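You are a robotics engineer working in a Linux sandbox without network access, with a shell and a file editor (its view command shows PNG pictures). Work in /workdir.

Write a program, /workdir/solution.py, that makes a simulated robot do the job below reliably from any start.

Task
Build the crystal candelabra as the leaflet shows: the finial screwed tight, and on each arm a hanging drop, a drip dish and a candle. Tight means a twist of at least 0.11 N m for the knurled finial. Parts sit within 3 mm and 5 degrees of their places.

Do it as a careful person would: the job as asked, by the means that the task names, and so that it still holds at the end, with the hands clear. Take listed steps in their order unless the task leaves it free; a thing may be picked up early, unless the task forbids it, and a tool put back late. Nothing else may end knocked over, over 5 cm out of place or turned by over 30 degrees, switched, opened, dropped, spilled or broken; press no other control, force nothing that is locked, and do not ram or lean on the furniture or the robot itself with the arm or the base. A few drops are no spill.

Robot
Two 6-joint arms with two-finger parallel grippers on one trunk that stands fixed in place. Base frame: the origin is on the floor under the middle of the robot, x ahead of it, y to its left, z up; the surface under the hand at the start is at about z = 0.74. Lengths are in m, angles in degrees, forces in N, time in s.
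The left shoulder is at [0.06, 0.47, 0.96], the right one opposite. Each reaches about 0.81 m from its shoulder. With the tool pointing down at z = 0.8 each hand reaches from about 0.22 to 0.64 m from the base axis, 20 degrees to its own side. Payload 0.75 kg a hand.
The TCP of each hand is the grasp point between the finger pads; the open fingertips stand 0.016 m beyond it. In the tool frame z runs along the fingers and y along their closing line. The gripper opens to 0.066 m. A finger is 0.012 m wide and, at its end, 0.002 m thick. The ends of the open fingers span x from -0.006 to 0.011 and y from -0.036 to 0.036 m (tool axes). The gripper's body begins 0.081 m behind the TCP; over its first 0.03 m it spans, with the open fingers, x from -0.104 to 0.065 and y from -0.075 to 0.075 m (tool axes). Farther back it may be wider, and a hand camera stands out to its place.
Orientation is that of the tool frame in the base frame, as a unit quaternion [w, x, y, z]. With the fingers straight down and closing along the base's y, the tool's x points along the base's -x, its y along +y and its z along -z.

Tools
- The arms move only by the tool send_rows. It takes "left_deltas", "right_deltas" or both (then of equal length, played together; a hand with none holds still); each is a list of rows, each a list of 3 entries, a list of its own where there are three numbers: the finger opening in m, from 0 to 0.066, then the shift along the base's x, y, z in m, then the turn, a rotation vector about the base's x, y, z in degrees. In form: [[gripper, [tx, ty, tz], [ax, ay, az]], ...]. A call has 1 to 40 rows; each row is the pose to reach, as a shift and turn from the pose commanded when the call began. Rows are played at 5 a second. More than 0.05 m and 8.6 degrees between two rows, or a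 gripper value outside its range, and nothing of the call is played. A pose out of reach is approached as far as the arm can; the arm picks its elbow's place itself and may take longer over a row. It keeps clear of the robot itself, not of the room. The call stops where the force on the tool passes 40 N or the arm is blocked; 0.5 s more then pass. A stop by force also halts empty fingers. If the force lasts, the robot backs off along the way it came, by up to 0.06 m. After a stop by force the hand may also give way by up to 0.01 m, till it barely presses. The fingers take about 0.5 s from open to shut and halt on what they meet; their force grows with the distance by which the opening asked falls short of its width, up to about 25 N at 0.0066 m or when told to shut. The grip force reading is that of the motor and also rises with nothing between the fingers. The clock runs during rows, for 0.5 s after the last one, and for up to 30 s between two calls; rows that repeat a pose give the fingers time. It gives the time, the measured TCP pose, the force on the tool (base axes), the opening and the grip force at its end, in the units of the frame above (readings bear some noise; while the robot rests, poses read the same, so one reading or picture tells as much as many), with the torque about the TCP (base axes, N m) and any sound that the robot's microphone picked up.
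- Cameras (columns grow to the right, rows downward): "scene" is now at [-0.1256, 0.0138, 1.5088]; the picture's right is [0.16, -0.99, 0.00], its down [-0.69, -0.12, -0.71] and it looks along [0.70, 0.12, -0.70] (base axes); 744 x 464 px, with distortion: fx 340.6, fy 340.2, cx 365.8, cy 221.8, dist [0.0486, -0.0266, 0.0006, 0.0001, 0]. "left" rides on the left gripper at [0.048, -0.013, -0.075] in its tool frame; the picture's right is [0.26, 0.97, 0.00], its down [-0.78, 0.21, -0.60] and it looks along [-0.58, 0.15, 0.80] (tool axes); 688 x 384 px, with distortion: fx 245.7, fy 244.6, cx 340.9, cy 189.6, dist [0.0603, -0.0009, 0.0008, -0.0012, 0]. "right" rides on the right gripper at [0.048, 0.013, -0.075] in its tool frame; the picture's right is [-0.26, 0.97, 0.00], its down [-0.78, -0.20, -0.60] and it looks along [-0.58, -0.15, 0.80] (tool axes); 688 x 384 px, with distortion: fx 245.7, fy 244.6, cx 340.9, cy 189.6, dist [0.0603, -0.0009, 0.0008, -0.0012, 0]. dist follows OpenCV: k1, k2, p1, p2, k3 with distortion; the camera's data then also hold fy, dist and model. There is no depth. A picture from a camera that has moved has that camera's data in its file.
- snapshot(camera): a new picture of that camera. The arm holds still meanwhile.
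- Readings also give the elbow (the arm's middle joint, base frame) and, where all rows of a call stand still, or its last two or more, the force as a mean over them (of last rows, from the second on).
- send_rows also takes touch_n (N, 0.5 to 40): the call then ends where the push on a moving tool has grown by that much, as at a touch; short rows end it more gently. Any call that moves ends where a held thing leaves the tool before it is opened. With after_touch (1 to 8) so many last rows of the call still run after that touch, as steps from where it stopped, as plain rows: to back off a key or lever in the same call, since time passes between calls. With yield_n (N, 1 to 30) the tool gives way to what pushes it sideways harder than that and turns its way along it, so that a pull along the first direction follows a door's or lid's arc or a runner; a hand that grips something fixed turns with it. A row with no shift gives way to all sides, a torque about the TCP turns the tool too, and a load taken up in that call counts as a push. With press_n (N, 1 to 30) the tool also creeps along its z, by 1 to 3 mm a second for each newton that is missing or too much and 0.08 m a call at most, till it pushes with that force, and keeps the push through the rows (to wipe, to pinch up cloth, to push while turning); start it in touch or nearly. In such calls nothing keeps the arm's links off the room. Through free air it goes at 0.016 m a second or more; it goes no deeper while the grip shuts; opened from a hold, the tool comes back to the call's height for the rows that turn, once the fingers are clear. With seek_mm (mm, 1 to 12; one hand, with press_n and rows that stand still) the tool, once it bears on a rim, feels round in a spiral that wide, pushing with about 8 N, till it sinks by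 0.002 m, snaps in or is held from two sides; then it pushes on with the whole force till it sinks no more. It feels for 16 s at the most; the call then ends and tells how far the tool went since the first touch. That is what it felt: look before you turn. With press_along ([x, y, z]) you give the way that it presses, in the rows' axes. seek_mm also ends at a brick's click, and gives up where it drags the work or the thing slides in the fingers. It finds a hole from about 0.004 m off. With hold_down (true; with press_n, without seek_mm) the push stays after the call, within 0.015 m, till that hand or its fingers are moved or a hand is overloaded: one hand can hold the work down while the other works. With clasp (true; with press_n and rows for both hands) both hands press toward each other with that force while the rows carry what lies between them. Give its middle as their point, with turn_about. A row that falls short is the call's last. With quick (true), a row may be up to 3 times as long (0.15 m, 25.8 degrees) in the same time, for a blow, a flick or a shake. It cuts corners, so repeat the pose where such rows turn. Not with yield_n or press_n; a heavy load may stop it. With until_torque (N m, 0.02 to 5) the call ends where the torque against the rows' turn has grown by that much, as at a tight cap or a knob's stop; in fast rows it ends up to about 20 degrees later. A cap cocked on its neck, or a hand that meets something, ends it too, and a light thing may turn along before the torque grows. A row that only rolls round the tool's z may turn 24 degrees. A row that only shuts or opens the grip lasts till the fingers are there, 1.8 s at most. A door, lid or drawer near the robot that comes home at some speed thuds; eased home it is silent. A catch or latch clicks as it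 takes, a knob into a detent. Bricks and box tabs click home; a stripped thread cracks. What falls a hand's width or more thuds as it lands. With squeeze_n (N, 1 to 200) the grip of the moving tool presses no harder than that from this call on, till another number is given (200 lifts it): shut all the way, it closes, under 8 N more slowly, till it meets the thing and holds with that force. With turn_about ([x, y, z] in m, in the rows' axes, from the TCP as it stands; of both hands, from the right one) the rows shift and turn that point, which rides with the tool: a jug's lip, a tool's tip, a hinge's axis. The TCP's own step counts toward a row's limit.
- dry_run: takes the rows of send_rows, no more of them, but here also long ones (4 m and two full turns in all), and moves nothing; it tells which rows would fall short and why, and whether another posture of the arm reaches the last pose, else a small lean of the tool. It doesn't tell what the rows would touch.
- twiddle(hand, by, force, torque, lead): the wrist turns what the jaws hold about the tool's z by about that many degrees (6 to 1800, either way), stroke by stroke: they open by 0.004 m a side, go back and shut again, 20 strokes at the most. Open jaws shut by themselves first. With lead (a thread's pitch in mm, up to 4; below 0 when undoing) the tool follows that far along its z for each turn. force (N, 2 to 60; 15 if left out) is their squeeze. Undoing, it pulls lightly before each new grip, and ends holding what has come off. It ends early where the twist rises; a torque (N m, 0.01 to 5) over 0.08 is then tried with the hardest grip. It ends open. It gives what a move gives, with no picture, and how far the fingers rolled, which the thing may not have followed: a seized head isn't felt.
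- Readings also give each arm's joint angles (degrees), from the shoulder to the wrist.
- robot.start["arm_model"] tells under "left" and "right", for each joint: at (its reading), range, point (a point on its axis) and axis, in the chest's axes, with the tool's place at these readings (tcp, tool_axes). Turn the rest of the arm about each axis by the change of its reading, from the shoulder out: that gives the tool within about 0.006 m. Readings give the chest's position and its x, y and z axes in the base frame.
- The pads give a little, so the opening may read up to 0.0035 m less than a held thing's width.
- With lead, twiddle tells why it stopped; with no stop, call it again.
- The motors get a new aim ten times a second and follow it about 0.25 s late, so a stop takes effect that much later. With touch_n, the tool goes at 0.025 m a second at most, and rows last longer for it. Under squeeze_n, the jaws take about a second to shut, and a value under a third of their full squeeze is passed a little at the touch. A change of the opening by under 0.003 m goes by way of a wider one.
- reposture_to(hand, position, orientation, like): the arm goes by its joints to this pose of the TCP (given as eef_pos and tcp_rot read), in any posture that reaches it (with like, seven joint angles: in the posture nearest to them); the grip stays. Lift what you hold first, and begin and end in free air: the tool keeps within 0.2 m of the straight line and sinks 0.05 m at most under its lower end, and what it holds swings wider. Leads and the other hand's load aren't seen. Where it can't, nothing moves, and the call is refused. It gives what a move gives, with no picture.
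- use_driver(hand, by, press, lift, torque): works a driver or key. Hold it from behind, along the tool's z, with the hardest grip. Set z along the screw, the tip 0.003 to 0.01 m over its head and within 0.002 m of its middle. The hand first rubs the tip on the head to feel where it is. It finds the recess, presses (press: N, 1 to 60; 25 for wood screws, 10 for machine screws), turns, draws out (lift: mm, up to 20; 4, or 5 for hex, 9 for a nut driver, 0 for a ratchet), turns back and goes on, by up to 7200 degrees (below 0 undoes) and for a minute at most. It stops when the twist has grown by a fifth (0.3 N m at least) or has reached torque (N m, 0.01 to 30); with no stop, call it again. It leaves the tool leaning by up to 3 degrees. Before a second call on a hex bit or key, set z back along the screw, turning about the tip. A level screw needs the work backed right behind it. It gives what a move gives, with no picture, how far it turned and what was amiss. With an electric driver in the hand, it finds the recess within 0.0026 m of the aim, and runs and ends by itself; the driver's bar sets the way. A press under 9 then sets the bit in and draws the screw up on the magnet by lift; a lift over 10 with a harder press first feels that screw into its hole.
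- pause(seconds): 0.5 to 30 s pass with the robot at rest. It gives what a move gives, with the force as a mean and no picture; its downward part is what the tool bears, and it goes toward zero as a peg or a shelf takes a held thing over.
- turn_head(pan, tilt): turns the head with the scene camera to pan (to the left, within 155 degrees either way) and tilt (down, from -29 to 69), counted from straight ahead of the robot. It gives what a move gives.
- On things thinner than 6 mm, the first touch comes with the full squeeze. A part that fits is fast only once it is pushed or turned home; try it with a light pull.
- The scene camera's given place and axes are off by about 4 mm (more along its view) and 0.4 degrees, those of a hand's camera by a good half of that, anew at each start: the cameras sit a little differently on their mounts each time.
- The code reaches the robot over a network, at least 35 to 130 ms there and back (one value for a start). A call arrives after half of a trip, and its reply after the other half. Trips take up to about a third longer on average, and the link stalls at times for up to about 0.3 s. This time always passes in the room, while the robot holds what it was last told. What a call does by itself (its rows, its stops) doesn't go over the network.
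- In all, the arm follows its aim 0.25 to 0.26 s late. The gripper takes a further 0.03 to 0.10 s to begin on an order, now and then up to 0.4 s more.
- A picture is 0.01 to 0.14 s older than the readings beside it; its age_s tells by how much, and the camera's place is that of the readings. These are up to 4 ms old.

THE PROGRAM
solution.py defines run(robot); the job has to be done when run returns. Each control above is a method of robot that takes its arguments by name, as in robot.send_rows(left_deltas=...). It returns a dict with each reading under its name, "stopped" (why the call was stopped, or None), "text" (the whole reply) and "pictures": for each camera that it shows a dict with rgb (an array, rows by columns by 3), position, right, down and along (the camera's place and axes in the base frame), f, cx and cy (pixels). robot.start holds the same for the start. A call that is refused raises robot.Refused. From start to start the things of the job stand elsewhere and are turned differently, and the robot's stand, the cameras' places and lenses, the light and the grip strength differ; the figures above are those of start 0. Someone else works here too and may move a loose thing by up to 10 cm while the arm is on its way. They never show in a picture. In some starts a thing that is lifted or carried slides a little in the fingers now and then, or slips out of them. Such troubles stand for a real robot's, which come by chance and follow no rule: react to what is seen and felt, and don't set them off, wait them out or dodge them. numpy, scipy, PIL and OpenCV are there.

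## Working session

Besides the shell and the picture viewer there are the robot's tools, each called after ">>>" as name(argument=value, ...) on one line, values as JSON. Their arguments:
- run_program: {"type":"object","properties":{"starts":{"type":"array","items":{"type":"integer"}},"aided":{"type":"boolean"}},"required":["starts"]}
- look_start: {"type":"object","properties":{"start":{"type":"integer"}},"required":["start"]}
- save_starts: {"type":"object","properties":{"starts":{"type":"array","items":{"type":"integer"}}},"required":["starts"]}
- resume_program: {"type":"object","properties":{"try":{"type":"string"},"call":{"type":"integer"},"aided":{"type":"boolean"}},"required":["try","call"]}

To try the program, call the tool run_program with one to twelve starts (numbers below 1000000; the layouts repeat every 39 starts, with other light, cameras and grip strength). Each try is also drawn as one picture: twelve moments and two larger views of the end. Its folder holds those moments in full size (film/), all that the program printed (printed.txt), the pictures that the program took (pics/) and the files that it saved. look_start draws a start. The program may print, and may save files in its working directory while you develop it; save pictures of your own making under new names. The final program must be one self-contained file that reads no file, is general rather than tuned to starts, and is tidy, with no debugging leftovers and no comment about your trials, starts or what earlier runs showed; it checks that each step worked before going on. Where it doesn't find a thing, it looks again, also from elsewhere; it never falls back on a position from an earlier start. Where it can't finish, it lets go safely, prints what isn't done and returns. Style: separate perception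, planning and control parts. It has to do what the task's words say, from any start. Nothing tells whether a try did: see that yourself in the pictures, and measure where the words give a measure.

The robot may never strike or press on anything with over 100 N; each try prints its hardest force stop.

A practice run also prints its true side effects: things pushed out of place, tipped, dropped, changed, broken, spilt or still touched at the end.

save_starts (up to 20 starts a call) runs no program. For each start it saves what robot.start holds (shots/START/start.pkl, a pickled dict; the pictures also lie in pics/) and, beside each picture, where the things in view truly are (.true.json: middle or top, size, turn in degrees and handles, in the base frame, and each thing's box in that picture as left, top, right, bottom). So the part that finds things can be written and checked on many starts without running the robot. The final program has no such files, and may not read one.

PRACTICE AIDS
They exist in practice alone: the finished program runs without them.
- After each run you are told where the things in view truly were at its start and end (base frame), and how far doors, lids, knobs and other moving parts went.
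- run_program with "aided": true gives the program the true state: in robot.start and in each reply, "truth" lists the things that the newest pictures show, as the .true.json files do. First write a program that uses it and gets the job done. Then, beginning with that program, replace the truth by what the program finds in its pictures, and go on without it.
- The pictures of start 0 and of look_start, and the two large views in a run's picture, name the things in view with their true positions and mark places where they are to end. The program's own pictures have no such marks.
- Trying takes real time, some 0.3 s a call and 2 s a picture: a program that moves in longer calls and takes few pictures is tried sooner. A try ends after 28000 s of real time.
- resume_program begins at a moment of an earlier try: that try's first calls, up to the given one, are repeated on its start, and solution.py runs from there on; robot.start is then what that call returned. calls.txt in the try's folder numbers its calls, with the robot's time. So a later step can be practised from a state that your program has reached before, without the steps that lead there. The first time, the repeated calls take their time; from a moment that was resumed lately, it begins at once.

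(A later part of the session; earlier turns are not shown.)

```bash
cd /workdir && cat -n src/50_planning.py | sed -n 1,330p
```

```text
     1	
     2	
     3	# ======================================================================================================================
     4	# Planning
     5	# ======================================================================================================================
     6	
     7	STANDOFF = 0.06  # how far behind a grasp the hand waits and looks
     8	LIFT = 0.05
     9	HANDOVER_COST, RELAY_COST, CLEARING_COST = 2.5, 8, 5  # of changing grasp in the air or by way of the table; of moving a part aside
    10	DRAG = 25  # N, about what it takes to slide the stand
    11	
    12	
    13	def backed(tools, distance, way=Z):
    14	    """Tool frames drawn back against a way that is given in their own axes."""
    15	    return shifted(tools, -distance * tools[..., :3, :3] @ way)
    16	
    17	
    18	def gripping(kind, frame, grasps):
    19	    """The tool frames of each grasp at each spin of a part at this frame."""
    20	    return frame @ kind.spins @ np.array([grasp.frame for grasp in grasps])[:, None]
    21	
    22	
    23	def slants(count):
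    24	    """Small departures from a grasp, as frames in the tool's own, which the shutting fingers make up for."""
    25	    steps = np.random.default_rng(0).uniform(-1, 1, (count, 6)) * [0.002, 0.001, 0.002, 0.16, 0.14, 0.16]
    26	    return np.array([shifted(turned_about(np.eye(4), rotation(step[3:]), PAD), step[:3]) for step in steps])
    27	
    28	
    29	def shortfall(value, wanted):
    30	    """Nothing where the value is as wanted, and up to 1 as it falls to zero."""
    31	    return np.clip(1 - value / wanted, 0, 1)
    32	
    33	
    34	def min_cost(options):
    35	    return min([choice.cost for choice, _ in options], default=np.inf)
    36	
    37	
    38	@dataclass
    39	class Choice:
    40	    cost: float
    41	    limb: Limb
    42	    grasp: Grasp
    43	    tool: np.ndarray  # where the tool is when it grips or lets go
    44	    seat: object = None
    45	    way: np.ndarray = field(default_factory=lambda: Z)  # in which the hand comes in, in its own axes
    46	
    47	    @property
    48	    def standoff(self):
    49	        return backed(self.tool, STANDOFF, self.way)
    50	
    51	
    52	@dataclass(eq=False)
    53	class Seat:
    54	    """A place for a part on the stand or on an arm."""
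    55	    kind: Kind
    56	    base: Body
    57	    local: np.ndarray
    58	    part: Body = None  # what was put there
    59	    done: bool = False  # whether it has been seen to sit right
    60	    mendings: int = 0
    61	    penalty: float = 0.0
    62	
    63	    @property
    64	    def frame(self):
    65	        return self.base.frame @ self.local
    66	
    67	    @property
    68	    def rest(self):
    69	        """Where the part lies on the base once it is let go."""
    70	        return self.local @ DROOP if self.kind is ARM else self.local
    71	
    72	    @property
    73	    def misfit(self):
    74	        """How far the part's leading end is from its place, and by how many degrees the part leans."""
    75	        error = inverse(self.rest) @ self.part.local
    76	        return apply(error, TIPS[self.kind]) - TIPS[self.kind], angle_between(error[:3, 2], Z)
    77	
    78	    @property
    79	    def filled(self):
    80	        offset, lean = self.misfit
    81	        return length(offset) < 0.004 and offset @ way_in(self.kind) > -0.0022 and lean < 5
    82	
    83	    @property
    84	    def empty(self):
    85	        offset, lean = self.misfit
    86	        return length(offset) > length(WAYS_IN[self.kind][0]) + 0.006 or lean > 35
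    87	
    88	
    89	class Placing:
    90	    """A held part on its way into a seat, as both are now believed to be."""
    91	
    92	    def __init__(self, body, seat, tool):
    93	        self.body, self.seat = body, seat
    94	        self.witness = None  # the free hand, once it watches from the side
    95	        turn = (inverse(seat.frame) @ tool @ body.local)[:3, :3]
    96	        self.spin = pose(turn=aligning(turn[:, 2], Z) @ turn if body.kind.round else np.eye(3))
    97	
    98	    def tool(self, offset):
    99	        """The tool frame that puts the part at this offset from its seat."""
   100	        return self.seat.frame @ pose(offset) @ self.spin @ inverse(self.body.local)
   101	
   102	    @property
   103	    def tip(self):
   104	        """The part's leading end in the tool frame."""
   105	        return apply(self.body.local, TIPS[self.body.kind])
   106	
   107	    @property
   108	    def way(self):
   109	        return self.seat.frame[:3, :3] @ way_in(self.body.kind)
   110	
   111	    @property
   112	    def offset(self):
   113	        tip = TIPS[self.body.kind]
   114	        return apply(inverse(self.seat.frame) @ self.body.frame, tip) - tip
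   115	
   116	    @property
   117	    def beyond(self):
   118	        return self.seat.frame[:3, :3] @ (self.offset - WAYS_IN[self.body.kind][0])
   119	
   120	    @property
   121	    def depth(self):
   122	        """How far the leading end has gone into its opening."""
   123	        return self.beyond @ self.way
   124	
   125	    @property
   126	    def aside(self):
   127	        """How far it is off its way in; a drop's stem may pass the fork at any height."""
   128	        return (self.beyond - self.depth * self.way) * (1, 1, 0.4 if self.body.kind is DROP else 1)
   129	
   130	    @property
   131	    def entered(self):
   132	        leeway = 0.002 if self.body.kind is FINIAL else 0.003 + np.clip(self.depth - 0.003, 0, 0.005)
   133	        return length(self.aside) < leeway and self.depth > 0.002
   134	
   135	
   136	class Room:
   137	    """Free space: off the table, the leaflet and the robot's mounts, and not far outside the area between robot and work."""
   138	    CORNER, STEP, SHAPE = np.array([-0.3, -1.0]), 0.01, (130, 200)
   139	
   140	    def __init__(self):
   141	        self.area, self.inside, self.floor = np.zeros(self.SHAPE, np.uint8), None, TABLE
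   142	        self.leaflet = pose(10 * X)
   143	
   144	    def cover(self, points):
   145	        points = np.r_[points, [shoulder(side) for side in SIDES]]
   146	        cells = np.rint((points[:, :2] - self.CORNER) / self.STEP).astype(np.int32)
   147	        cv2.fillConvexPoly(self.area, cv2.convexHull(cells[:, ::-1].copy()), 1)
   148	        self.inside = self.STEP * (ndimage.distance_transform_edt(self.area) - ndimage.distance_transform_edt(1 - self.area))
   149	
   150	    def distance(self, points):
   151	        x, y, z = points.T
   152	        cells = np.clip(np.rint((points[:, :2] - self.CORNER) / self.STEP).astype(int), 0, np.array(self.SHAPE) - 1)
   153	        zone = self.inside[cells[:, 0], cells[:, 1]] + np.minimum(0.04 + 0.5 * (z - TABLE), 0.12)
   154	        platform = np.maximum(x - PLATFORM_EDGE, z - PLATFORM_TOP)
   155	        mounts = np.maximum(np.hypot(x - 0.06, np.abs(y) - 0.47) - 0.11, z - 1.0)
   156	        behind, across, up = apply(inverse(self.leaflet), points).T
   157	        leaflet = np.max([-behind, np.abs(across) - LEAFLET_HALF, up - LEAFLET_HEIGHT], axis=0) - 0.008
   158	        return np.min([z - self.floor, zone, platform, mounts, leaflet], axis=0)
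   159	
   160	
   161	class Planner:
   162	    """Chooses grasps and collision-free ways in the world as it is believed to be."""
   163	
   164	    def __init__(self, world, room):
   165	        self.world, self.room, self.failures = world, room, []
   166	        self.site, self.random = None, np.random.default_rng(0)  # the site is where the stand is to be
   167	
   168	    def loose(self, *kinds):
   169	        return [body for body in self.world.all(*kinds) if body.parent is None]
   170	
   171	    def solids(self, limb=None, skip=()):
   172	        return [(body.kind, body.frame) for body in self.world.bodies if body not in skip and body.root is not limb]
   173	
   174	    @staticmethod
   175	    def gaps(centres, radii, solids, room=None):
   176	        """For each set of spheres, the least gap to the solids and the room; wide gaps are not told exactly."""
   177	        points, radii = centres.reshape(-1, 3), np.broadcast_to(radii, centres.shape[:-1]).ravel()
   178	        gaps = np.full(len(points), 0.03) if room is None else room.distance(points) - radii
   179	        low, high, squares = points.min(0), points.max(0), (points ** 2).sum(1)
   180	        for kind, frame in solids:
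   181	            middle, reach = apply(frame, kind.mesh.middle), kind.mesh.radius + 0.03 + radii.max()
   182	            if (middle > low - reach).all() and (middle < high + reach).all():
   183	                near = np.flatnonzero(squares - 2 * points @ middle + middle @ middle < reach ** 2)
   184	                gaps[near] = np.minimum(gaps[near], kind.distance(apply(inverse(frame), points[near])) - radii[near])
   185	        return gaps.reshape(centres.shape[:-1]).min(-1)
   186	
   187	    def arm_gaps(self, limb, joints, opening, solids):
   188	        """The arm's least gap to the room, the solids and its own forearm, for an array of postures."""
   189	        centres, radii = limb.spheres(joints, opening)
   190	        own = np.linalg.norm(centres[..., -7:-3, :] - centres[..., -11:-10, :], axis=-1).min(-1) - 0.066
   191	        return np.minimum(self.gaps(centres, radii, solids, self.room), np.where(own > 0, 1, own))
   192	
   193	    def travel_gaps(self, limb, joints, opening):
   194	        """The least gap of the arm and its load to everything, the other arm included."""
   195	        solids, held = self.solids(limb), self.world.held_by(limb)
   196	        gaps = self.arm_gaps(limb, joints, opening, solids)
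   197	        centres, radii = limb.spheres(joints, opening)
   198	        if held is not None:
   199	            load = apply(limb.linkage(joints)[0] @ held.local, held.kind.shell)
   200	            gaps = np.minimum(gaps, self.gaps(load, 0.002, solids, self.room))
   201	            centres, radii = np.concatenate([centres, load[:, ::3]], 1), np.r_[radii, np.full(load[:, ::3].shape[1], 0.008)]
   202	        other = self.other(limb)
   203	        return np.minimum(gaps, sphere_gaps(centres, radii, *other.spheres(other.joints, other.opening)))
   204	
   205	    def other(self, limb):
   206	        return next(other for other in self.world.limbs.values() if other is not limb)
   207	
   208	    def way_out(self, limb, joints, opening, random):
   209	        """Postures that lead in small steps from a narrow place into the open."""
   210	        trail, gap = [joints], self.travel_gaps(limb, joints[None], opening)[0]
   211	        while gap < 0.028 and len(trail) < 14:
   212	            tool = limb.linkage(trail[-1])[0]
   213	            steps = np.c_[0.009 * unit(random.normal(size=(60, 3)) + 0.5 * Z), 0.02 * random.normal(size=(60, 3))]
   214	            steps = np.r_[steps, [np.r_[0.009 * way, 0, 0, 0] for way in (Z, -tool[:3, 2])]]
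   215	            options, room = limb.joints_for(np.array([nudged(tool, step) for step in steps]))
   216	            gaps = np.where(room > min(joint_room(joints), 0) - 1, self.travel_gaps(limb, options, opening), -1)
   217	            best = np.argmax(np.minimum(gaps, 0.03) + 0.2 * steps[:, :3] @ unit(Z - tool[:3, 2]))
   218	            if gaps[best] < gap - 0.0015:
   219	                break
   220	            gap = gaps[best]
   221	            trail.append(options[best])
   222	        return np.array(trail)
   223	
   224	    def posts(self, limb, goal, opening):
   225	        """Free postures for a way to be strung from: start, goal, the ends of ways out of both, those ways, and detours."""
   226	        start, random = limb.joints, self.random
   227	        trails = [self.way_out(limb, end, opening, random) for end in (start, goal)]
   228	        shares = np.r_[np.zeros(40), np.ones(40), random.uniform(size=60)][:, None]
   229	        rise, fold = random.uniform(2, 36, len(shares)), random.uniform(-0.5, 1.5, len(shares))
   230	        detours = np.c_[0 * rise, -rise, fold * rise, 0 * rise, (1 - fold) * rise, 0 * rise]
   231	        detours += random.normal(size=detours.shape) * [0.25, 0, 0, 0.4, 0.5, 0.3] * rise[:, None]
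   232	        detours = np.clip(start + shares * (goal - start) + detours, JOINT_LOW + 2, JOINT_HIGH - 2)
   233	        hubs = np.array([start, goal] + [trail[-1] for trail in trails])
   234	        tools = limb.linkage(hubs)[0][:, None]
   235	        ways = np.r_[[Z], turns_about(2, np.arange(0, 360, 60)) @ (0.9, 0, 0.45)]
   236	        exits = [exit for far in (0.04, 0.11) for exit in (shifted(tools, far * ways), backed(tools, far))]
   237	        exits, room = limb.joints_for(np.concatenate(exits, 1).reshape(-1, 4, 4))
   238	        others = np.r_[exits[room > 0], detours]
   239	        return np.concatenate([hubs, *[trail[1:-1] for trail in trails], others[self.travel_gaps(limb, others, opening) > 0.012]])
   240	
   241	    def route(self, limb, goal, opening):
   242	        """Postures that lead to the goal with room to spare, or None. Near its ends a way may be as narrow as they are."""
   243	        posts = self.posts(limb, goal, opening)
   244	        gaps, ends = self.travel_gaps(limb, posts, opening), limb.spheres(posts[:2], opening)[0][:, [0, -11]]
   245	        if gaps[1] < -0.003:
   246	            return None
   247	        lengths = np.linalg.norm((posts[:, None] - posts) * [9, 9, 6, 3, 3, 1.5], axis=-1) * MM + 0.04
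   248	        linked = lengths <= np.sort(lengths, axis=1)[:, :10].max(1, keepdims=True)
   249	        linked[:4, :4] = linked[:4, gaps > 0.028] = True
   250	
   251	        @cache
   252	        def clearance(a, b):
   253	            joints = np.linspace(posts[a], posts[b], 2 + int(lengths[a, b] / 0.012))
   254	            gone = np.linalg.norm(limb.spheres(joints, opening)[0][:, None, [0, -11]] - ends, axis=-1).max(-1)
   255	            return self.travel_gaps(limb, joints, opening), gone
   256	
   257	        def clear(a, b, margin, growth):
   258	            found, gone = clearance(min(a, b), max(a, b))
   259	            return (found >= np.minimum((np.minimum(gaps - 0.002, 0.6 * gaps)[:2] + growth * gone).min(1), margin)).all()
   260	
   261	        for margin, growth in ((0.025, 0.15), (0.015, 0.08), (0.009, 0.03)):
   262	            graph = lengths * (linked | linked.T)
   263	            while True:
   264	                before = dijkstra(graph, indices=1, return_predecessors=True)[1]
   265	                if before[0] < 0:
   266	                    break
   267	                path = [0]
   268	                while path[-1] != 1:
   269	                    path.append(before[path[-1]])
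   270	                blocked = [(a, b) for a, b in zip(path, path[1:]) if not clear(a, b, margin, growth)]
   271	                if not blocked:
   272	                    return posts[path[1:]]
   273	                for a, b in blocked:
   274	                    graph[a, b] = graph[b, a] = 0
   275	        return None
   276	
   277	    def rate(self, limb, grasps, stages, solids):
   278	        """The cost of each grasp at each of its tool frames; these are the first of the stages that the hand must pass."""
   279	        tools = stages[0]
   280	        joints, room = limb.joints_for(np.array(stages))
   281	        swing = np.abs(joints - joints[0]).max((0, -1))
   282	        room = np.where(swing < 45, room.min(0), -1)
   283	        gaps = np.full(room.shape, -1.0)
   284	        openings = np.array([grasp.opening for grasp in grasps])[:, None]
   285	        for opening in np.unique(openings):
   286	            chosen = np.argwhere((room > 1) & (openings == opening))
   287	            gaps[tuple(chosen.T)] = 1
   288	            for stage in joints:
   289	                if len(chosen):
   290	                    which = tuple(chosen.T)
   291	                    gaps[which] = np.minimum(gaps[which], self.arm_gaps(limb, stage[which], opening, solids))
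   292	                    chosen = chosen[gaps[which] > 0.001]
   293	        costs = (np.array([grasp.cost for grasp in grasps])[:, None] + 3 * shortfall(gaps, 0.012) ** 2
   294	                 + 2 * shortfall(room, 14) ** 2 + swing / 40 + 0.4 * (1 + tools[..., 2, 2]) + 0.6 * np.maximum(tools[..., 2, 0], 0))
   295	        return np.where(gaps > 0.001, costs, np.inf)
   296	
   297	    @staticmethod
   298	    def cheapest(limb, grasps, costs, tools, seat=None):
   299	        """For each grasp, the best of its tool frames."""
   300	        return [Choice(row.min(), limb, grasp, frames[row.argmin()], seat) for grasp, row, frames in zip(grasps, costs, tools)]
   301	
   302	    def pickings(self, limb, body, solids):
   303	        """For each grasp of the body's kind, the best way to take the body up with it."""
   304	        grasps = body.kind.grasps
   305	        tools = gripping(body.kind, body.frame, grasps)
   306	        stages = [tools, backed(tools, 0.025), backed(tools, STANDOFF), shifted(tools, LIFT * Z)]
   307	        return self.cheapest(limb, grasps, self.rate(limb, grasps, stages, solids), tools)
   308	
   309	    def tight_pickings(self, limb, body, solids):
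   310	        """The same for a narrow place: less wide open, a little askew, and coming in from behind or from above."""
   311	        grasps = [replace(grasp, spare=0.011) for grasp in body.kind.grasps]
   312	        tools = (gripping(body.kind, body.frame, grasps)[:, :, None] @ slants(20)).reshape(len(grasps), -1, 4, 4)
   313	        axes = np.array([grasp.axis for grasp in grasps]) @ body.frame[:3, :3].T
   314	        askew = 1 + 8 * np.abs(tools[..., :3, 1] @ axes[..., None])[..., 0]
   315	        solids = solids + [(body.kind, body.frame)]
   316	        behind, above = (self.cheapest(limb, grasps, askew + self.rate(limb, grasps, stages, solids), tools) for stages in (
   317	            [backed(tools, far) for far in (0, 0.012, 0.03, STANDOFF)] + [shifted(tools, LIFT * Z)],
   318	            [shifted(tools, far * Z) for far in (0, 0.012, 0.03, STANDOFF)]))
   319	        return [a if a.cost <= b.cost else replace(b, way=-b.tool[2, :3]) for a, b in zip(behind, above)]
   320	
   321	    def placings(self, limb, kind, grasps, seats, solids):
   322	        """For each grasp, the best way to put a part held so onto one of the seats."""
   323	        options, camera = [], inverse(self.world.cameras[limb.side].local)
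   324	        tips = apply(camera @ inverse(np.array([grasp.frame for grasp in grasps])), TIPS[kind][None])[:, 0]
   325	        unseen = ramp((np.abs(tips[:, :2]) / np.maximum(tips[:, 2:], MM) / [1.4, 0.78]).max(1), 0.6, 1)
   326	        extra = (np.array([grasp.handicap for grasp in grasps]) + 1.2 * unseen)[:, None]
   327	        for seat in seats:
   328	            tools = gripping(kind, seat.frame, grasps)
   329	            stages = [backed(tools, far) for far in (0, 0.02, 0.05)] + [
   330	                shifted(tools, seat.frame[:3, :3] @ offset) for offset in (short_of(kind, WAITING), WAYS_IN[kind].mean(0))]
```

```bash
cd /workdir && cat -n src/50_planning.py | sed -n 330,650p
```

```text
   330	                shifted(tools, seat.frame[:3, :3] @ offset) for offset in (short_of(kind, WAITING), WAYS_IN[kind].mean(0))]
   331	            cramped = self.room.distance(apply(seat.frame @ pose(short_of(kind, WAITING)), kind.shell)).min() < 0.002
   332	            costs = self.rate(limb, grasps, stages, solids) + extra + (np.inf if cramped else seat.penalty)
   333	            options.append(self.cheapest(limb, grasps, costs, tools, seat))
   334	        return [min(row, key=lambda choice: choice.cost) for row in zip(*options)]
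   335	
   336	    def deliveries(self, limb, body, grasp, seats):
   337	        """The ways to put the held part onto each of the seats, the cheapest first."""
   338	        held, solids = replace(grasp, frame=inverse(body.local), cost=0, spare=SPARE), self.solids(limb)
   339	        choices = [self.placings(limb, body.kind, [held], [seat], solids)[0] for seat in seats]
   340	        return sorted([choice for choice in choices if np.isfinite(choice.cost)], key=lambda choice: choice.cost)
   341	
   342	    def worth(self, kind, seats, solids, passes=2):
   343	        """For each limb and grasp, the cost still to come once the part is held so, with up to so many hand-overs."""
   344	        direct = {limb: np.array([choice.cost for choice in self.placings(limb, kind, kind.grasps, seats, solids)])
   345	                  for limb in self.world.limbs.values()}
   346	
   347	        def by_handover(later):
   348	            chosen = np.r_[np.argsort(later)[:20], np.argsort(later)[20:120:4]]
   349	            return HANDOVER_COST + kind.costs + np.min([np.where(kind.partners(k), later[k], np.inf) for k in chosen], axis=0)
   350	        worth = direct
   351	        for _ in range(passes):
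   352	            worth = {limb: np.minimum(direct[limb], by_handover(worth[self.other(limb)])) for limb in direct}
   353	        return worth
   354	
   355	    def picks(self, bodies, solids, worth=None):
   356	        """Ways to take up one of these loose parts, as (choice, body), the cheapest first; worth tells what each leads to."""
   357	        options = []
   358	        for method in (self.pickings, self.tight_pickings):
   359	            for body, limb in itertools.product(bodies, self.world.limbs.values()):
   360	                others = [solid for solid in solids if solid[1] is not body.local]
   361	                for choice, later in zip(method(limb, body, others), worth[limb] if worth else body.kind.costs):
   362	                    if np.isfinite(choice.cost):
   363	                        choice.cost += min(later, RELAY_COST) + self.grudge(choice, body)
   364	                        options.append((choice, body))
   365	            if min_cost(options) < RELAY_COST + 2 * bool(worth) - 2:
   366	                break
   367	        return sorted(options, key=lambda option: option[0].cost)
   368	
   369	    def best_picks(self, bodies, seats):
   370	        """Ways to take up one of these loose parts for one of the seats, if any."""
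   371	        solids = self.solids(skip=bodies if len(bodies) == 1 else ())
   372	        return self.picks(bodies, self.solids(), seats and self.worth(bodies[0].kind, seats, solids))
   373	
   374	    def hindrances(self, cost, targets):
   375	        """The loose parts near the targets that are better moved aside; cost(solids) rates the move that they hinder."""
   376	        apart = lambda body: min(length(body.middle - target.middle) for target in targets)
   377	        skip = sorted([body for body in self.loose(*PARTS) if body not in targets and apart(body) < 0.24], key=apart, reverse=True)
   378	        now = cost(self.solids())
   379	        best = cost(self.solids(skip=skip)) if now > CLEARING_COST + 3 else now
   380	        if not best + CLEARING_COST < now:
   381	            return []
   382	        for body in list(skip):
   383	            without = cost(self.solids(skip=[other for other in skip if other is not body]))
   384	            if without < best + CLEARING_COST:
   385	                skip.remove(body)
   386	                best = without
   387	        return skip
   388	
   389	    def hindering(self, bodies):
   390	        """The loose parts to be moved aside before one of these can be taken up."""
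   391	        return self.hindrances(lambda solids: min_cost(self.picks(bodies, solids)), bodies)
   392	
   393	    def later_solids(self, kind):
   394	        """The boards, and as much of the candelabra as will be there when this kind of part has its turn."""
   395	        return ([(body.kind, body.frame) for body in self.world.all(ARM_BOARD, CANDLE_BOARD)]
   396	                + [solid for solid in finished(self.site) if solid[0] not in PARTS[PARTS.index(kind) + (kind.count > 1):]])
   397	
   398	    def overshadowed(self):
   399	        """The loose parts that can be taken up now, and will be much harder to get at beside the candelabra."""
   400	        def worsens(body):
   401	            later = min_cost(self.picks([body], self.later_solids(body.kind)))
   402	            return later > RELAY_COST and min_cost(self.picks([body], self.solids())) < min(later - 3, 1.5 * RELAY_COST)
   403	        return [body for body in self.loose(*PARTS) if length((body.middle - self.site[:3, 3])[:2]) < 0.32 and worsens(body)]
   404	
   405	    def grudge(self, choice, body):
   406	        """A cost for each earlier failure with much the same tool frame on this kind of part."""
   407	        return sum(1.5 for kind, tool in self.failures if kind is body.kind and length(tool[:3, 3] - choice.tool[:3, 3]) < 0.02
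   408	                   and tool[:3, 2] @ choice.tool[:3, 2] > 0.95 and abs(tool[:3, 1] @ choice.tool[:3, 1]) > 0.9)
   409	
   410	    def mendings(self, seat):
   411	        """Ways to grip the part on a seat so as to work it in again, as (choice, part), the cheapest first."""
   412	        kind, solids = seat.kind, [(body.kind, body.frame) for body in self.world.bodies if body is not seat.part]
   413	        choices = [choice for limb in self.world.limbs.values()
   414	                   for choice in self.placings(limb, kind, kind.grasps, [replace(seat, local=seat.part.local)], solids)]
   415	        for choice in choices:
   416	            choice.cost += self.grudge(choice, seat.part)
   417	        return [(choice, seat.part) for choice in sorted(choices, key=lambda choice: choice.cost) if np.isfinite(choice.cost)]
   418	
   419	    def outlook(self, frame):
   420	        """How hard the hardest seats would be to reach with the stand at this frame."""
   421	        stand = Body(STAND, frame)
   422	        solids = [(body.kind, body.frame) for body in self.world.all(ARM_BOARD, CANDLE_BOARD, CANDLE)]
   423	        solids += [(STAND, frame), (COLUMN, frame @ SEATS[COLUMN])]
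   424	        if self.gaps(apply(frame @ np.array(SOCKETS), ARM.shell), 0, solids[:-2]).min() < 0.02:
   425	            return np.inf
   426	
   427	        def cost(kind, local):
   428	            grasps = [SCREWING] if kind is FINIAL else kind.grasps
   429	            return min(choice.cost for limb in self.world.limbs.values()
   430	                       for choice in self.placings(limb, kind, grasps, [Seat(kind, stand, local)], solids))
   431	        total = 3 * cost(FINIAL, SEATS[FINIAL])
   432	        solids += [(ARM, frame @ socket) for socket in SOCKETS]
   433	        return total + sum(cost(kind, socket @ SEATS[kind]) for kind in (DROP, DISH) for socket in SOCKETS)
   434	
   435	    def in_the_way(self, stand, goal):
   436	        """The loose parts that the stand would meet on its way to the goal."""
   437	        track = np.linspace(stand.frame[:2, 3], goal[:2, 3], 12)[1:]
   438	        return [body for body in self.loose(*PARTS) if length((goal - stand.frame)[:2, 3]) > 0
   439	                and np.linalg.norm(apply(body.frame, body.kind.shell)[:, None, :2] - track, axis=-1).min() < FOOT + 0.006]
   440	
   441	    def stand_goal(self, stand):
   442	        """Where the stand should be for all seats to be within easy reach."""
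   443	        here = self.outlook(stand.frame)
   444	        if here < 9:
   445	            return stand.frame
   446	        boards = self.world.all(ARM_BOARD, CANDLE_BOARD)
   447	        drops = apply(stand.frame @ np.array(SOCKETS) @ SEATS[DROP] @ pose(short_of(DROP, WAITING)), DROP.shell)
   448	        front = max(FOOT + max(0.245, min(apply(board.frame, board.kind.mesh.vertices)[:, 0].min() for board in boards)),
   449	                    PLATFORM_EDGE + 0.008 + stand.frame[0, 3] - drops[..., 0].min())
   450	        shifts = np.array(list(itertools.product(np.arange(-0.27, 0.061, 0.01), np.arange(-0.15, 0.151, 0.015), [0])))
   451	        places = stand.frame[:3, 3] + shifts
   452	        tracks = stand.frame[:3, 3] + shifts[:, None] * np.linspace(0.25, 1, 7)[:, None]
   453	        beside = np.min([np.linalg.norm(np.maximum(np.abs(apply(inverse(board.frame), tracks)[..., :2]) - BOARD_HALF, 0),
   454	                                        axis=-1).min(1) for board in boards], axis=0) - FOOT
   455	        reach = np.min([np.linalg.norm((places - shoulder(side))[:, :2], axis=1) for side in SIDES], axis=0)
   456	        effort = 5 * np.linalg.norm(shifts, axis=1) + 3 * shortfall(beside, 0.025) + 20 * np.maximum(0.36 - places[:, 0], 0)
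   457	        guess = effort + 80 * np.maximum(reach - 0.535, 0) + 25 * np.maximum(places[:, 0] - 0.36, 0)
   458	        chosen = np.flatnonzero((beside > 0.008) & (places[:, 0] > front))
   459	        options = [(here - 2.5, stand.frame)]
   460	        for k in chosen[np.argsort(guess[chosen])][:40:4]:
   461	            goal = shifted(stand.frame, shifts[k])
   462	            options.append((self.outlook(goal) + effort[k] + 2 * len(self.in_the_way(stand, goal)), goal))
   463	        return min(options, key=lambda option: option[0])[1]
   464	
   465	    def stand_holds(self, stand, solids):
   466	        """Ways to grip the stand's stem that last all the way to its site, as (choice, stand), the cheapest first."""
   467	        shift, options = self.site[:3, 3] - stand.frame[:3, 3], []
   468	        tools, solids = gripping(STAND, stand.frame, STAND.grasps), [solid for solid in solids if solid[0] is not STAND]
   469	        stages = [tools, backed(tools, STANDOFF), shifted(tools, shift / 2), shifted(tools, shift + 0.03 * unit(shift)),
   470	                  backed(shifted(tools, shift), STANDOFF)]
   471	        for limb in self.world.limbs.values():
   472	            for choice in self.cheapest(limb, STAND.grasps, self.rate(limb, STAND.grasps, stages, solids), tools):
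   473	                if np.isfinite(choice.cost):
   474	                    arm = limb.side, limb.joints_for(choice.tool)[0], PAD
   475	                    lag = np.radians(strain(*arm, DRAG * unit(shift))) @ levers(*arm)
   476	                    choice.cost += self.grudge(choice, stand) + (length(lag) / 0.04) ** 2
   477	                    options.append((choice, stand))
   478	        return sorted(options, key=lambda option: option[0].cost)
   479	
   480	    def free_spots(self, body):
   481	        """Level spots with room for the body, off the stand's way, and how crowded each is."""
   482	        spots = np.array(list(itertools.product(np.arange(0.24, 0.66, 0.025), np.arange(-0.5, 0.51, 0.025), [0])))
   483	        extent = 0.018 if body.kind in (CANDLE, COLUMN) else min(body.kind.mesh.radius, 0.035)
   484	        patches = spots[:, None] + np.r_[[0 * X], turns_about(2, np.arange(0, 360, 30)) @ X * (extent + 0.006)]
   485	        floors = self.world.floor(patches)
   486	        spots[:, 2], patches[..., 2] = floors[:, 0], floors + 0.02
   487	        beside = self.off_track(spots) - extent
   488	        free = ((np.ptp(floors, axis=1) == 0) & self.world.on_the_table(patches).all(1) & (beside > FOOT + 0.02)
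   489	                & (self.gaps(patches, 0, self.solids(body.parent)) > 0.012))
   490	        crowding = 3 * shortfall(beside, 0.22) + sum(
   491	            3 * shortfall(np.linalg.norm((spots - other.middle)[:, :2], axis=1), 0.2) ** 2 for other in self.loose(*PARTS))
   492	        return spots[free], crowding[free]
   493	
   494	    def off_track(self, points):
   495	        """How far points are from the line between the stand and its site."""
   496	        stand = self.world.all(STAND)[0].frame
   497	        track = np.linspace(stand[:2, 3], (stand if self.site is None else self.site)[:2, 3], 12)
   498	        return np.linalg.norm(points[:, None, :2] - track, axis=-1).min(1)
   499	
   500	    def resting_places(self, limb, body, seats=()):
   501	        """Ways to set the held body down where it is in nobody's way and is easy to take up again, the cheapest first.
   502	        Where the hand cannot bring it to lie steadily, it is let go aslant, with its lowest point on the table."""
   503	        aslant = (turns_about(2, np.arange(0, 360, 30))[:, None, None] @ turns_about(1, 180 - np.arange(0, 61, 20))[:, None]
   504	                  @ turns_about(2, np.arange(0, 360, 90))).reshape(-1, 3, 3) @ body.local[:3, :3]
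   505	        heights = aslant[:, 2] @ body.kind.mesh.middle - (body.kind.mesh.vertices @ aslant[:, 2].T).min(0)
   506	        return (self.rests(limb, body, seats, *body.kind.steady_turns)
   507	                or self.rests(limb, body, seats, aslant, 5 + 150 * heights))
   508	
   509	    def rests(self, limb, body, seats, turns, doubts):
   510	        kind, (spots, crowding) = body.kind, self.free_spots(body)
   511	        if not len(spots):
   512	            return []
   513	        feet = turns @ kind.mesh.middle * [1, 1, 0] + np.outer((kind.mesh.vertices @ turns[:, 2].T).min(0) - 0.001, Z)
   514	        frames = pose(spots[:, None] - feet, turns)
   515	        tools, solids = frames @ inverse(body.local), self.solids(limb)
   516	        grasps = [Grasp(None, limb.opening, cost) for cost in crowding]
   517	        stages = [tools, backed(tools, 0.025), backed(tools, 0.05), shifted(tools, LIFT * Z)]
   518	        costs = (self.rate(limb, grasps, stages, solids) + doubts).ravel()
   519	        choices, worth = [], seats and self.worth(kind, seats, solids)
   520	        later = self.later_solids(kind) + [(other.kind, other.frame) for other in self.loose(*PARTS)]
   521	        for index in np.argsort(costs)[:min(np.isfinite(costs).sum(), 3000)]:
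   522	            frame, tool = frames.reshape(-1, 4, 4)[index], tools.reshape(-1, 4, 4)[index]
   523	            points = apply(frame, kind.shell)
   524	            if (all(length((tool - choice.tool)[:3, 3]) > 0.07 for choice in choices) and np.ptp(self.world.floor(points)) == 0
   525	                    and self.world.on_the_table(points).all() and self.off_track(points).min() > FOOT + 0.015
   526	                    and self.gaps(points[None] + 0.012 * Z, 0, solids)[0] > 0.008):
   527	                again = min(min_cost(self.picks([Body(kind, frame)], later, worth)), 20)
   528	                choices.append(Choice(costs[index] + again, limb, None, tool))
   529	                if len(choices) == 8:
   530	                    break
   531	        return sorted(choices, key=lambda choice: choice.cost)
   532	
   533	    def handover(self, giver, body, worth):
   534	        """The cheapest way to pass the held body on: the taker's choice and the giver's tool frame, or None."""
   535	        taker, kind, held = self.other(giver), body.kind, inverse(body.local)
   536	        mine = working_hand(giver.opening)
   537	        mine = np.concatenate([np.c_[apply(backed(held, back), mine[:, :3]), mine[:, 3]] for back in (0, 0.03)])
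   538	        options, worth = [], np.minimum(worth, 2 * RELAY_COST + kind.costs)
   539	        for index in np.argsort(worth):
   540	            grasp = kind.grasps[index]
   541	            tools, yours = kind.spins @ grasp.frame, working_hand(grasp.width)
   542	            gaps = np.min([sphere_gaps(apply(backed(tools, back), yours[:, :3]), yours[:, 3], mine[:, :3], mine[:, 3])
   543	                           for back in (0, 0.03)], axis=0)
   544	            costs = worth[index] + 3 * shortfall(gaps, 0.014) ** 2 + 0.5 * (1 + tools[:, :3, 2] @ held[:3, 2])
   545	            options += [(costs[k], index, tools[k]) for k in np.argsort(costs)[:3] if gaps[k] > HAND_GAP]
   546	            if len(options) > 80:
   547	                break
   548	        best = None
   549	        for cost, index, tool in sorted(options, key=lambda option: option[0]):
   550	            if best is not None and cost + 0.5 > best[0].cost:
   551	                break
   552	            extra, frame = self.meeting(giver, body, tool, kind.grasps[index])
   553	            if np.isfinite(extra) and (best is None or cost + extra < best[0].cost):
   554	                best = Choice(cost + extra, taker, kind.grasps[index], frame @ tool), frame @ held
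   555	        return best
   556	
   557	    def meeting(self, giver, body, tool, grasp):
   558	        """Where a part is best held out for the other hand, whose tool is given in the part's frame."""
   559	        taker, held = self.other(giver), inverse(body.local)
   560	        across = unit(held[:3, 2] - tool[:3, 2])
   561	        toward = unit(shoulder(taker.side) - shoulder(giver.side))
   562	        turns = (turns_about(2, np.array([-20, 0, 20]))[:, None, None] @ turns_about(0, np.array([-25, 0, 25]))[:, None]
   563	                 @ turns_about(1, np.arange(0, 360, 30)) @ aligning(across, toward)).reshape(-1, 3, 3)
   564	        spots = np.array(list(itertools.product((0.36, 0.45), (-0.2, -0.1, 0, 0.1, 0.2), (0.93, 1.02, 1.12))))
   565	        frames = pose(spots[:, None] - turns @ body.kind.mesh.middle, turns).reshape(-1, 4, 4)
   566	        hands = [(giver, held, giver.opening + SPARE), (taker, tool, grasp.opening)]
   567	        solved = [limb.joints_for(np.array([frames @ local, backed(frames @ local, STANDOFF)])) for limb, local, _ in hands]
   568	        room = np.min([np.where(np.abs(joints[1] - joints[0]).max(1) < 35, room.min(0), -1) for joints, room in solved], axis=0)
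   569	        costs = 2 * shortfall(room, 20) ** 2 + 2 * (frames[:, 2, 3] - 0.9)
   570	        costs += np.abs(solved[0][0][0] - giver.joints).max(1) / 400 + self.random.uniform(0, 0.15, len(costs))
   571	        chosen = np.argsort(np.where(room > 3, costs, np.inf))[:min(150, (room > 3).sum())]
   572	        if not len(chosen):
   573	            return np.inf, None
   574	        solids = self.solids(giver)
   575	        gaps = np.min([self.arm_gaps(limb, joints[:, chosen], opening, solids).min(0)
   576	                       for (limb, _, opening), (joints, _) in zip(hands, solved)]
   577	                      + [self.gaps(apply(frames[chosen], body.kind.shell), 0, solids, self.room)], axis=0)
   578	        costs = np.where(gaps > 0.02, costs[chosen], np.inf)
   579	        return costs.min(), frames[chosen[costs.argmin()]]
   580	
   581	    def screwings(self, finial):
   582	        """For each hand that can, a way to grip the finial from above with the wrist in its middle; the best first."""
   583	        options, tools = [], gripping(FINIAL, finial.frame, [SCREWING])
   584	        for limb in self.world.limbs.values():
   585	            costs = self.rate(limb, [SCREWING], [tools, backed(tools, 0.05)], self.solids(skip=[finial]))
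   586	            options += self.cheapest(limb, [SCREWING], costs + np.abs(limb.joints_for(tools)[0][..., 5]) / 100, tools)
   587	        return sorted([choice for choice in options if np.isfinite(choice.cost)], key=lambda choice: choice.cost)
   588	
   589	    def roll_range(self, limb, skip):
   590	        """How far the wrist can roll either way, from its middle, without the hand meeting anything."""
   591	        rolls = np.arange(10, 131, 10)
   592	        joints = np.tile(limb.joints, (2, len(rolls), 1))
   593	        joints[..., 5] = [rolls, -rolls]
   594	        free = (self.arm_gaps(limb, joints, 0.045, self.solids(skip=skip)) > 0.008).all(0)
   595	        return max(10 * np.cumprod(free).sum() - 10, 40)
   596	
   597	    def viewpoints(self, limb, point, distances, dislike, busy=np.zeros((0, 4))):
   598	        """Free postures from which the hand's camera sees the point, the best first. dislike(eyes) rates places for the
   599	        camera, and the busy spheres are kept clear of."""
   600	        mount = self.world.cameras[limb.side].local
   601	        grids = np.meshgrid(np.arange(10, 101, 15), np.arange(0, 360, 20), np.arange(0, 360, 45), distances)
   602	        leans, turns, rolls, distances = (grid.ravel() for grid in grids)
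   603	        turn = turns_about(2, turns) @ turns_about(1, 180 - leans) @ turns_about(2, rolls)
   604	        sight = unit(mount[:3, 2] - 0.35 * mount[:3, 1])  # the picture's upper half is free of the fingers
   605	        eyes = point - distances[:, None] * (turn @ sight)
   606	        joints, room = limb.joints_for(pose(eyes - turn @ mount[:3, 3], turn))
   607	        costs = shortfall(room, 15) + np.abs((joints - limb.joints) * [1, 1, 1, 0.5, 0.5, 0.3]).max(1) / 100 + 8 * distances
   608	        eyes, joints, costs = eyes[room > 3], joints[room > 3], costs[room > 3]
   609	        if not len(joints):
   610	            return joints
   611	        lines = point + (eyes[:, None] - point) * np.linspace(0.25, 0.9, 12)[:, None]
   612	        costs += dislike(eyes) + 2.5 * shortfall(self.gaps(lines, 0, self.solids(limb)), 0.015)
   613	        joints = joints[np.argsort(costs)[:400]]
   614	        free = self.travel_gaps(limb, joints, WIDE_OPEN) > 0.025
   615	        if len(busy):
   616	            free &= sphere_gaps(*limb.spheres(joints, WIDE_OPEN), busy[:, :3], busy[:, 3]) > 0.04
   617	        return joints[free]
   618	
   619	    def lookouts(self, limb, point, distance, sights):
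   620	        """Viewpoints that look down on the point, and not along the earlier sights."""
   621	        def dislike(eyes):
   622	            ways = unit(point - eyes)
   623	            return 3 * np.maximum(ways[:, 2] + 0.8, 0) + sum(4 * ramp(ways @ sight, 0.75, 1) for sight in sights)
   624	        return self.viewpoints(limb, point, [distance, 1.3 * distance], dislike)
   625	
   626	    def side_views(self, worker, placing):
   627	        """Viewpoints for the free hand that show a part's way into its seat from the side, past the working hand."""
   628	        kind, hover = placing.body.kind, placing.tool(short_of(placing.body.kind, 0))
   629	        seated = placing.tool(np.zeros(3))
   630	        tools = np.array([hover, placing.tool(short_of(kind, WAITING)), (hover + seated) / 2, seated, backed(seated, 0.05)])
   631	        centres, radii = worker.spheres(worker.joints_for(tools)[0], worker.opening + 0.006)
   632	        hands = [np.c_[each, radii] for each in centres]
   633	        loads = [np.insert(apply(tool @ placing.body.local, kind.shell[::4]), 3, 0, axis=1) for tool in tools]
   634	        marks = kind.core[np.argsort(np.linalg.norm(kind.core - TIPS[kind], axis=1))[:40:4]]
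   635	        marks, point = apply(hover @ placing.body.local, marks), apply(hover, placing.tip)
   636	        own = unit(point - apply(hover, self.world.cameras[worker.side].local[:3, 3]))
   637	
   638	        def dislike(eyes):
   639	            ways = unit(point - eyes)
   640	            return (3 * (ways @ placing.way) ** 2 + 2 * (ways[:, 2] + 0.4) ** 2 + 3 * ramp(np.abs(ways @ own), 0.5, 1)
   641	                    + 5 * screened(eyes, marks, hands[0]).mean(1))
   642	        return self.viewpoints(self.other(worker), point, [0.17, 0.22, 0.28, 0.35], dislike, np.concatenate(hands + loads))
```

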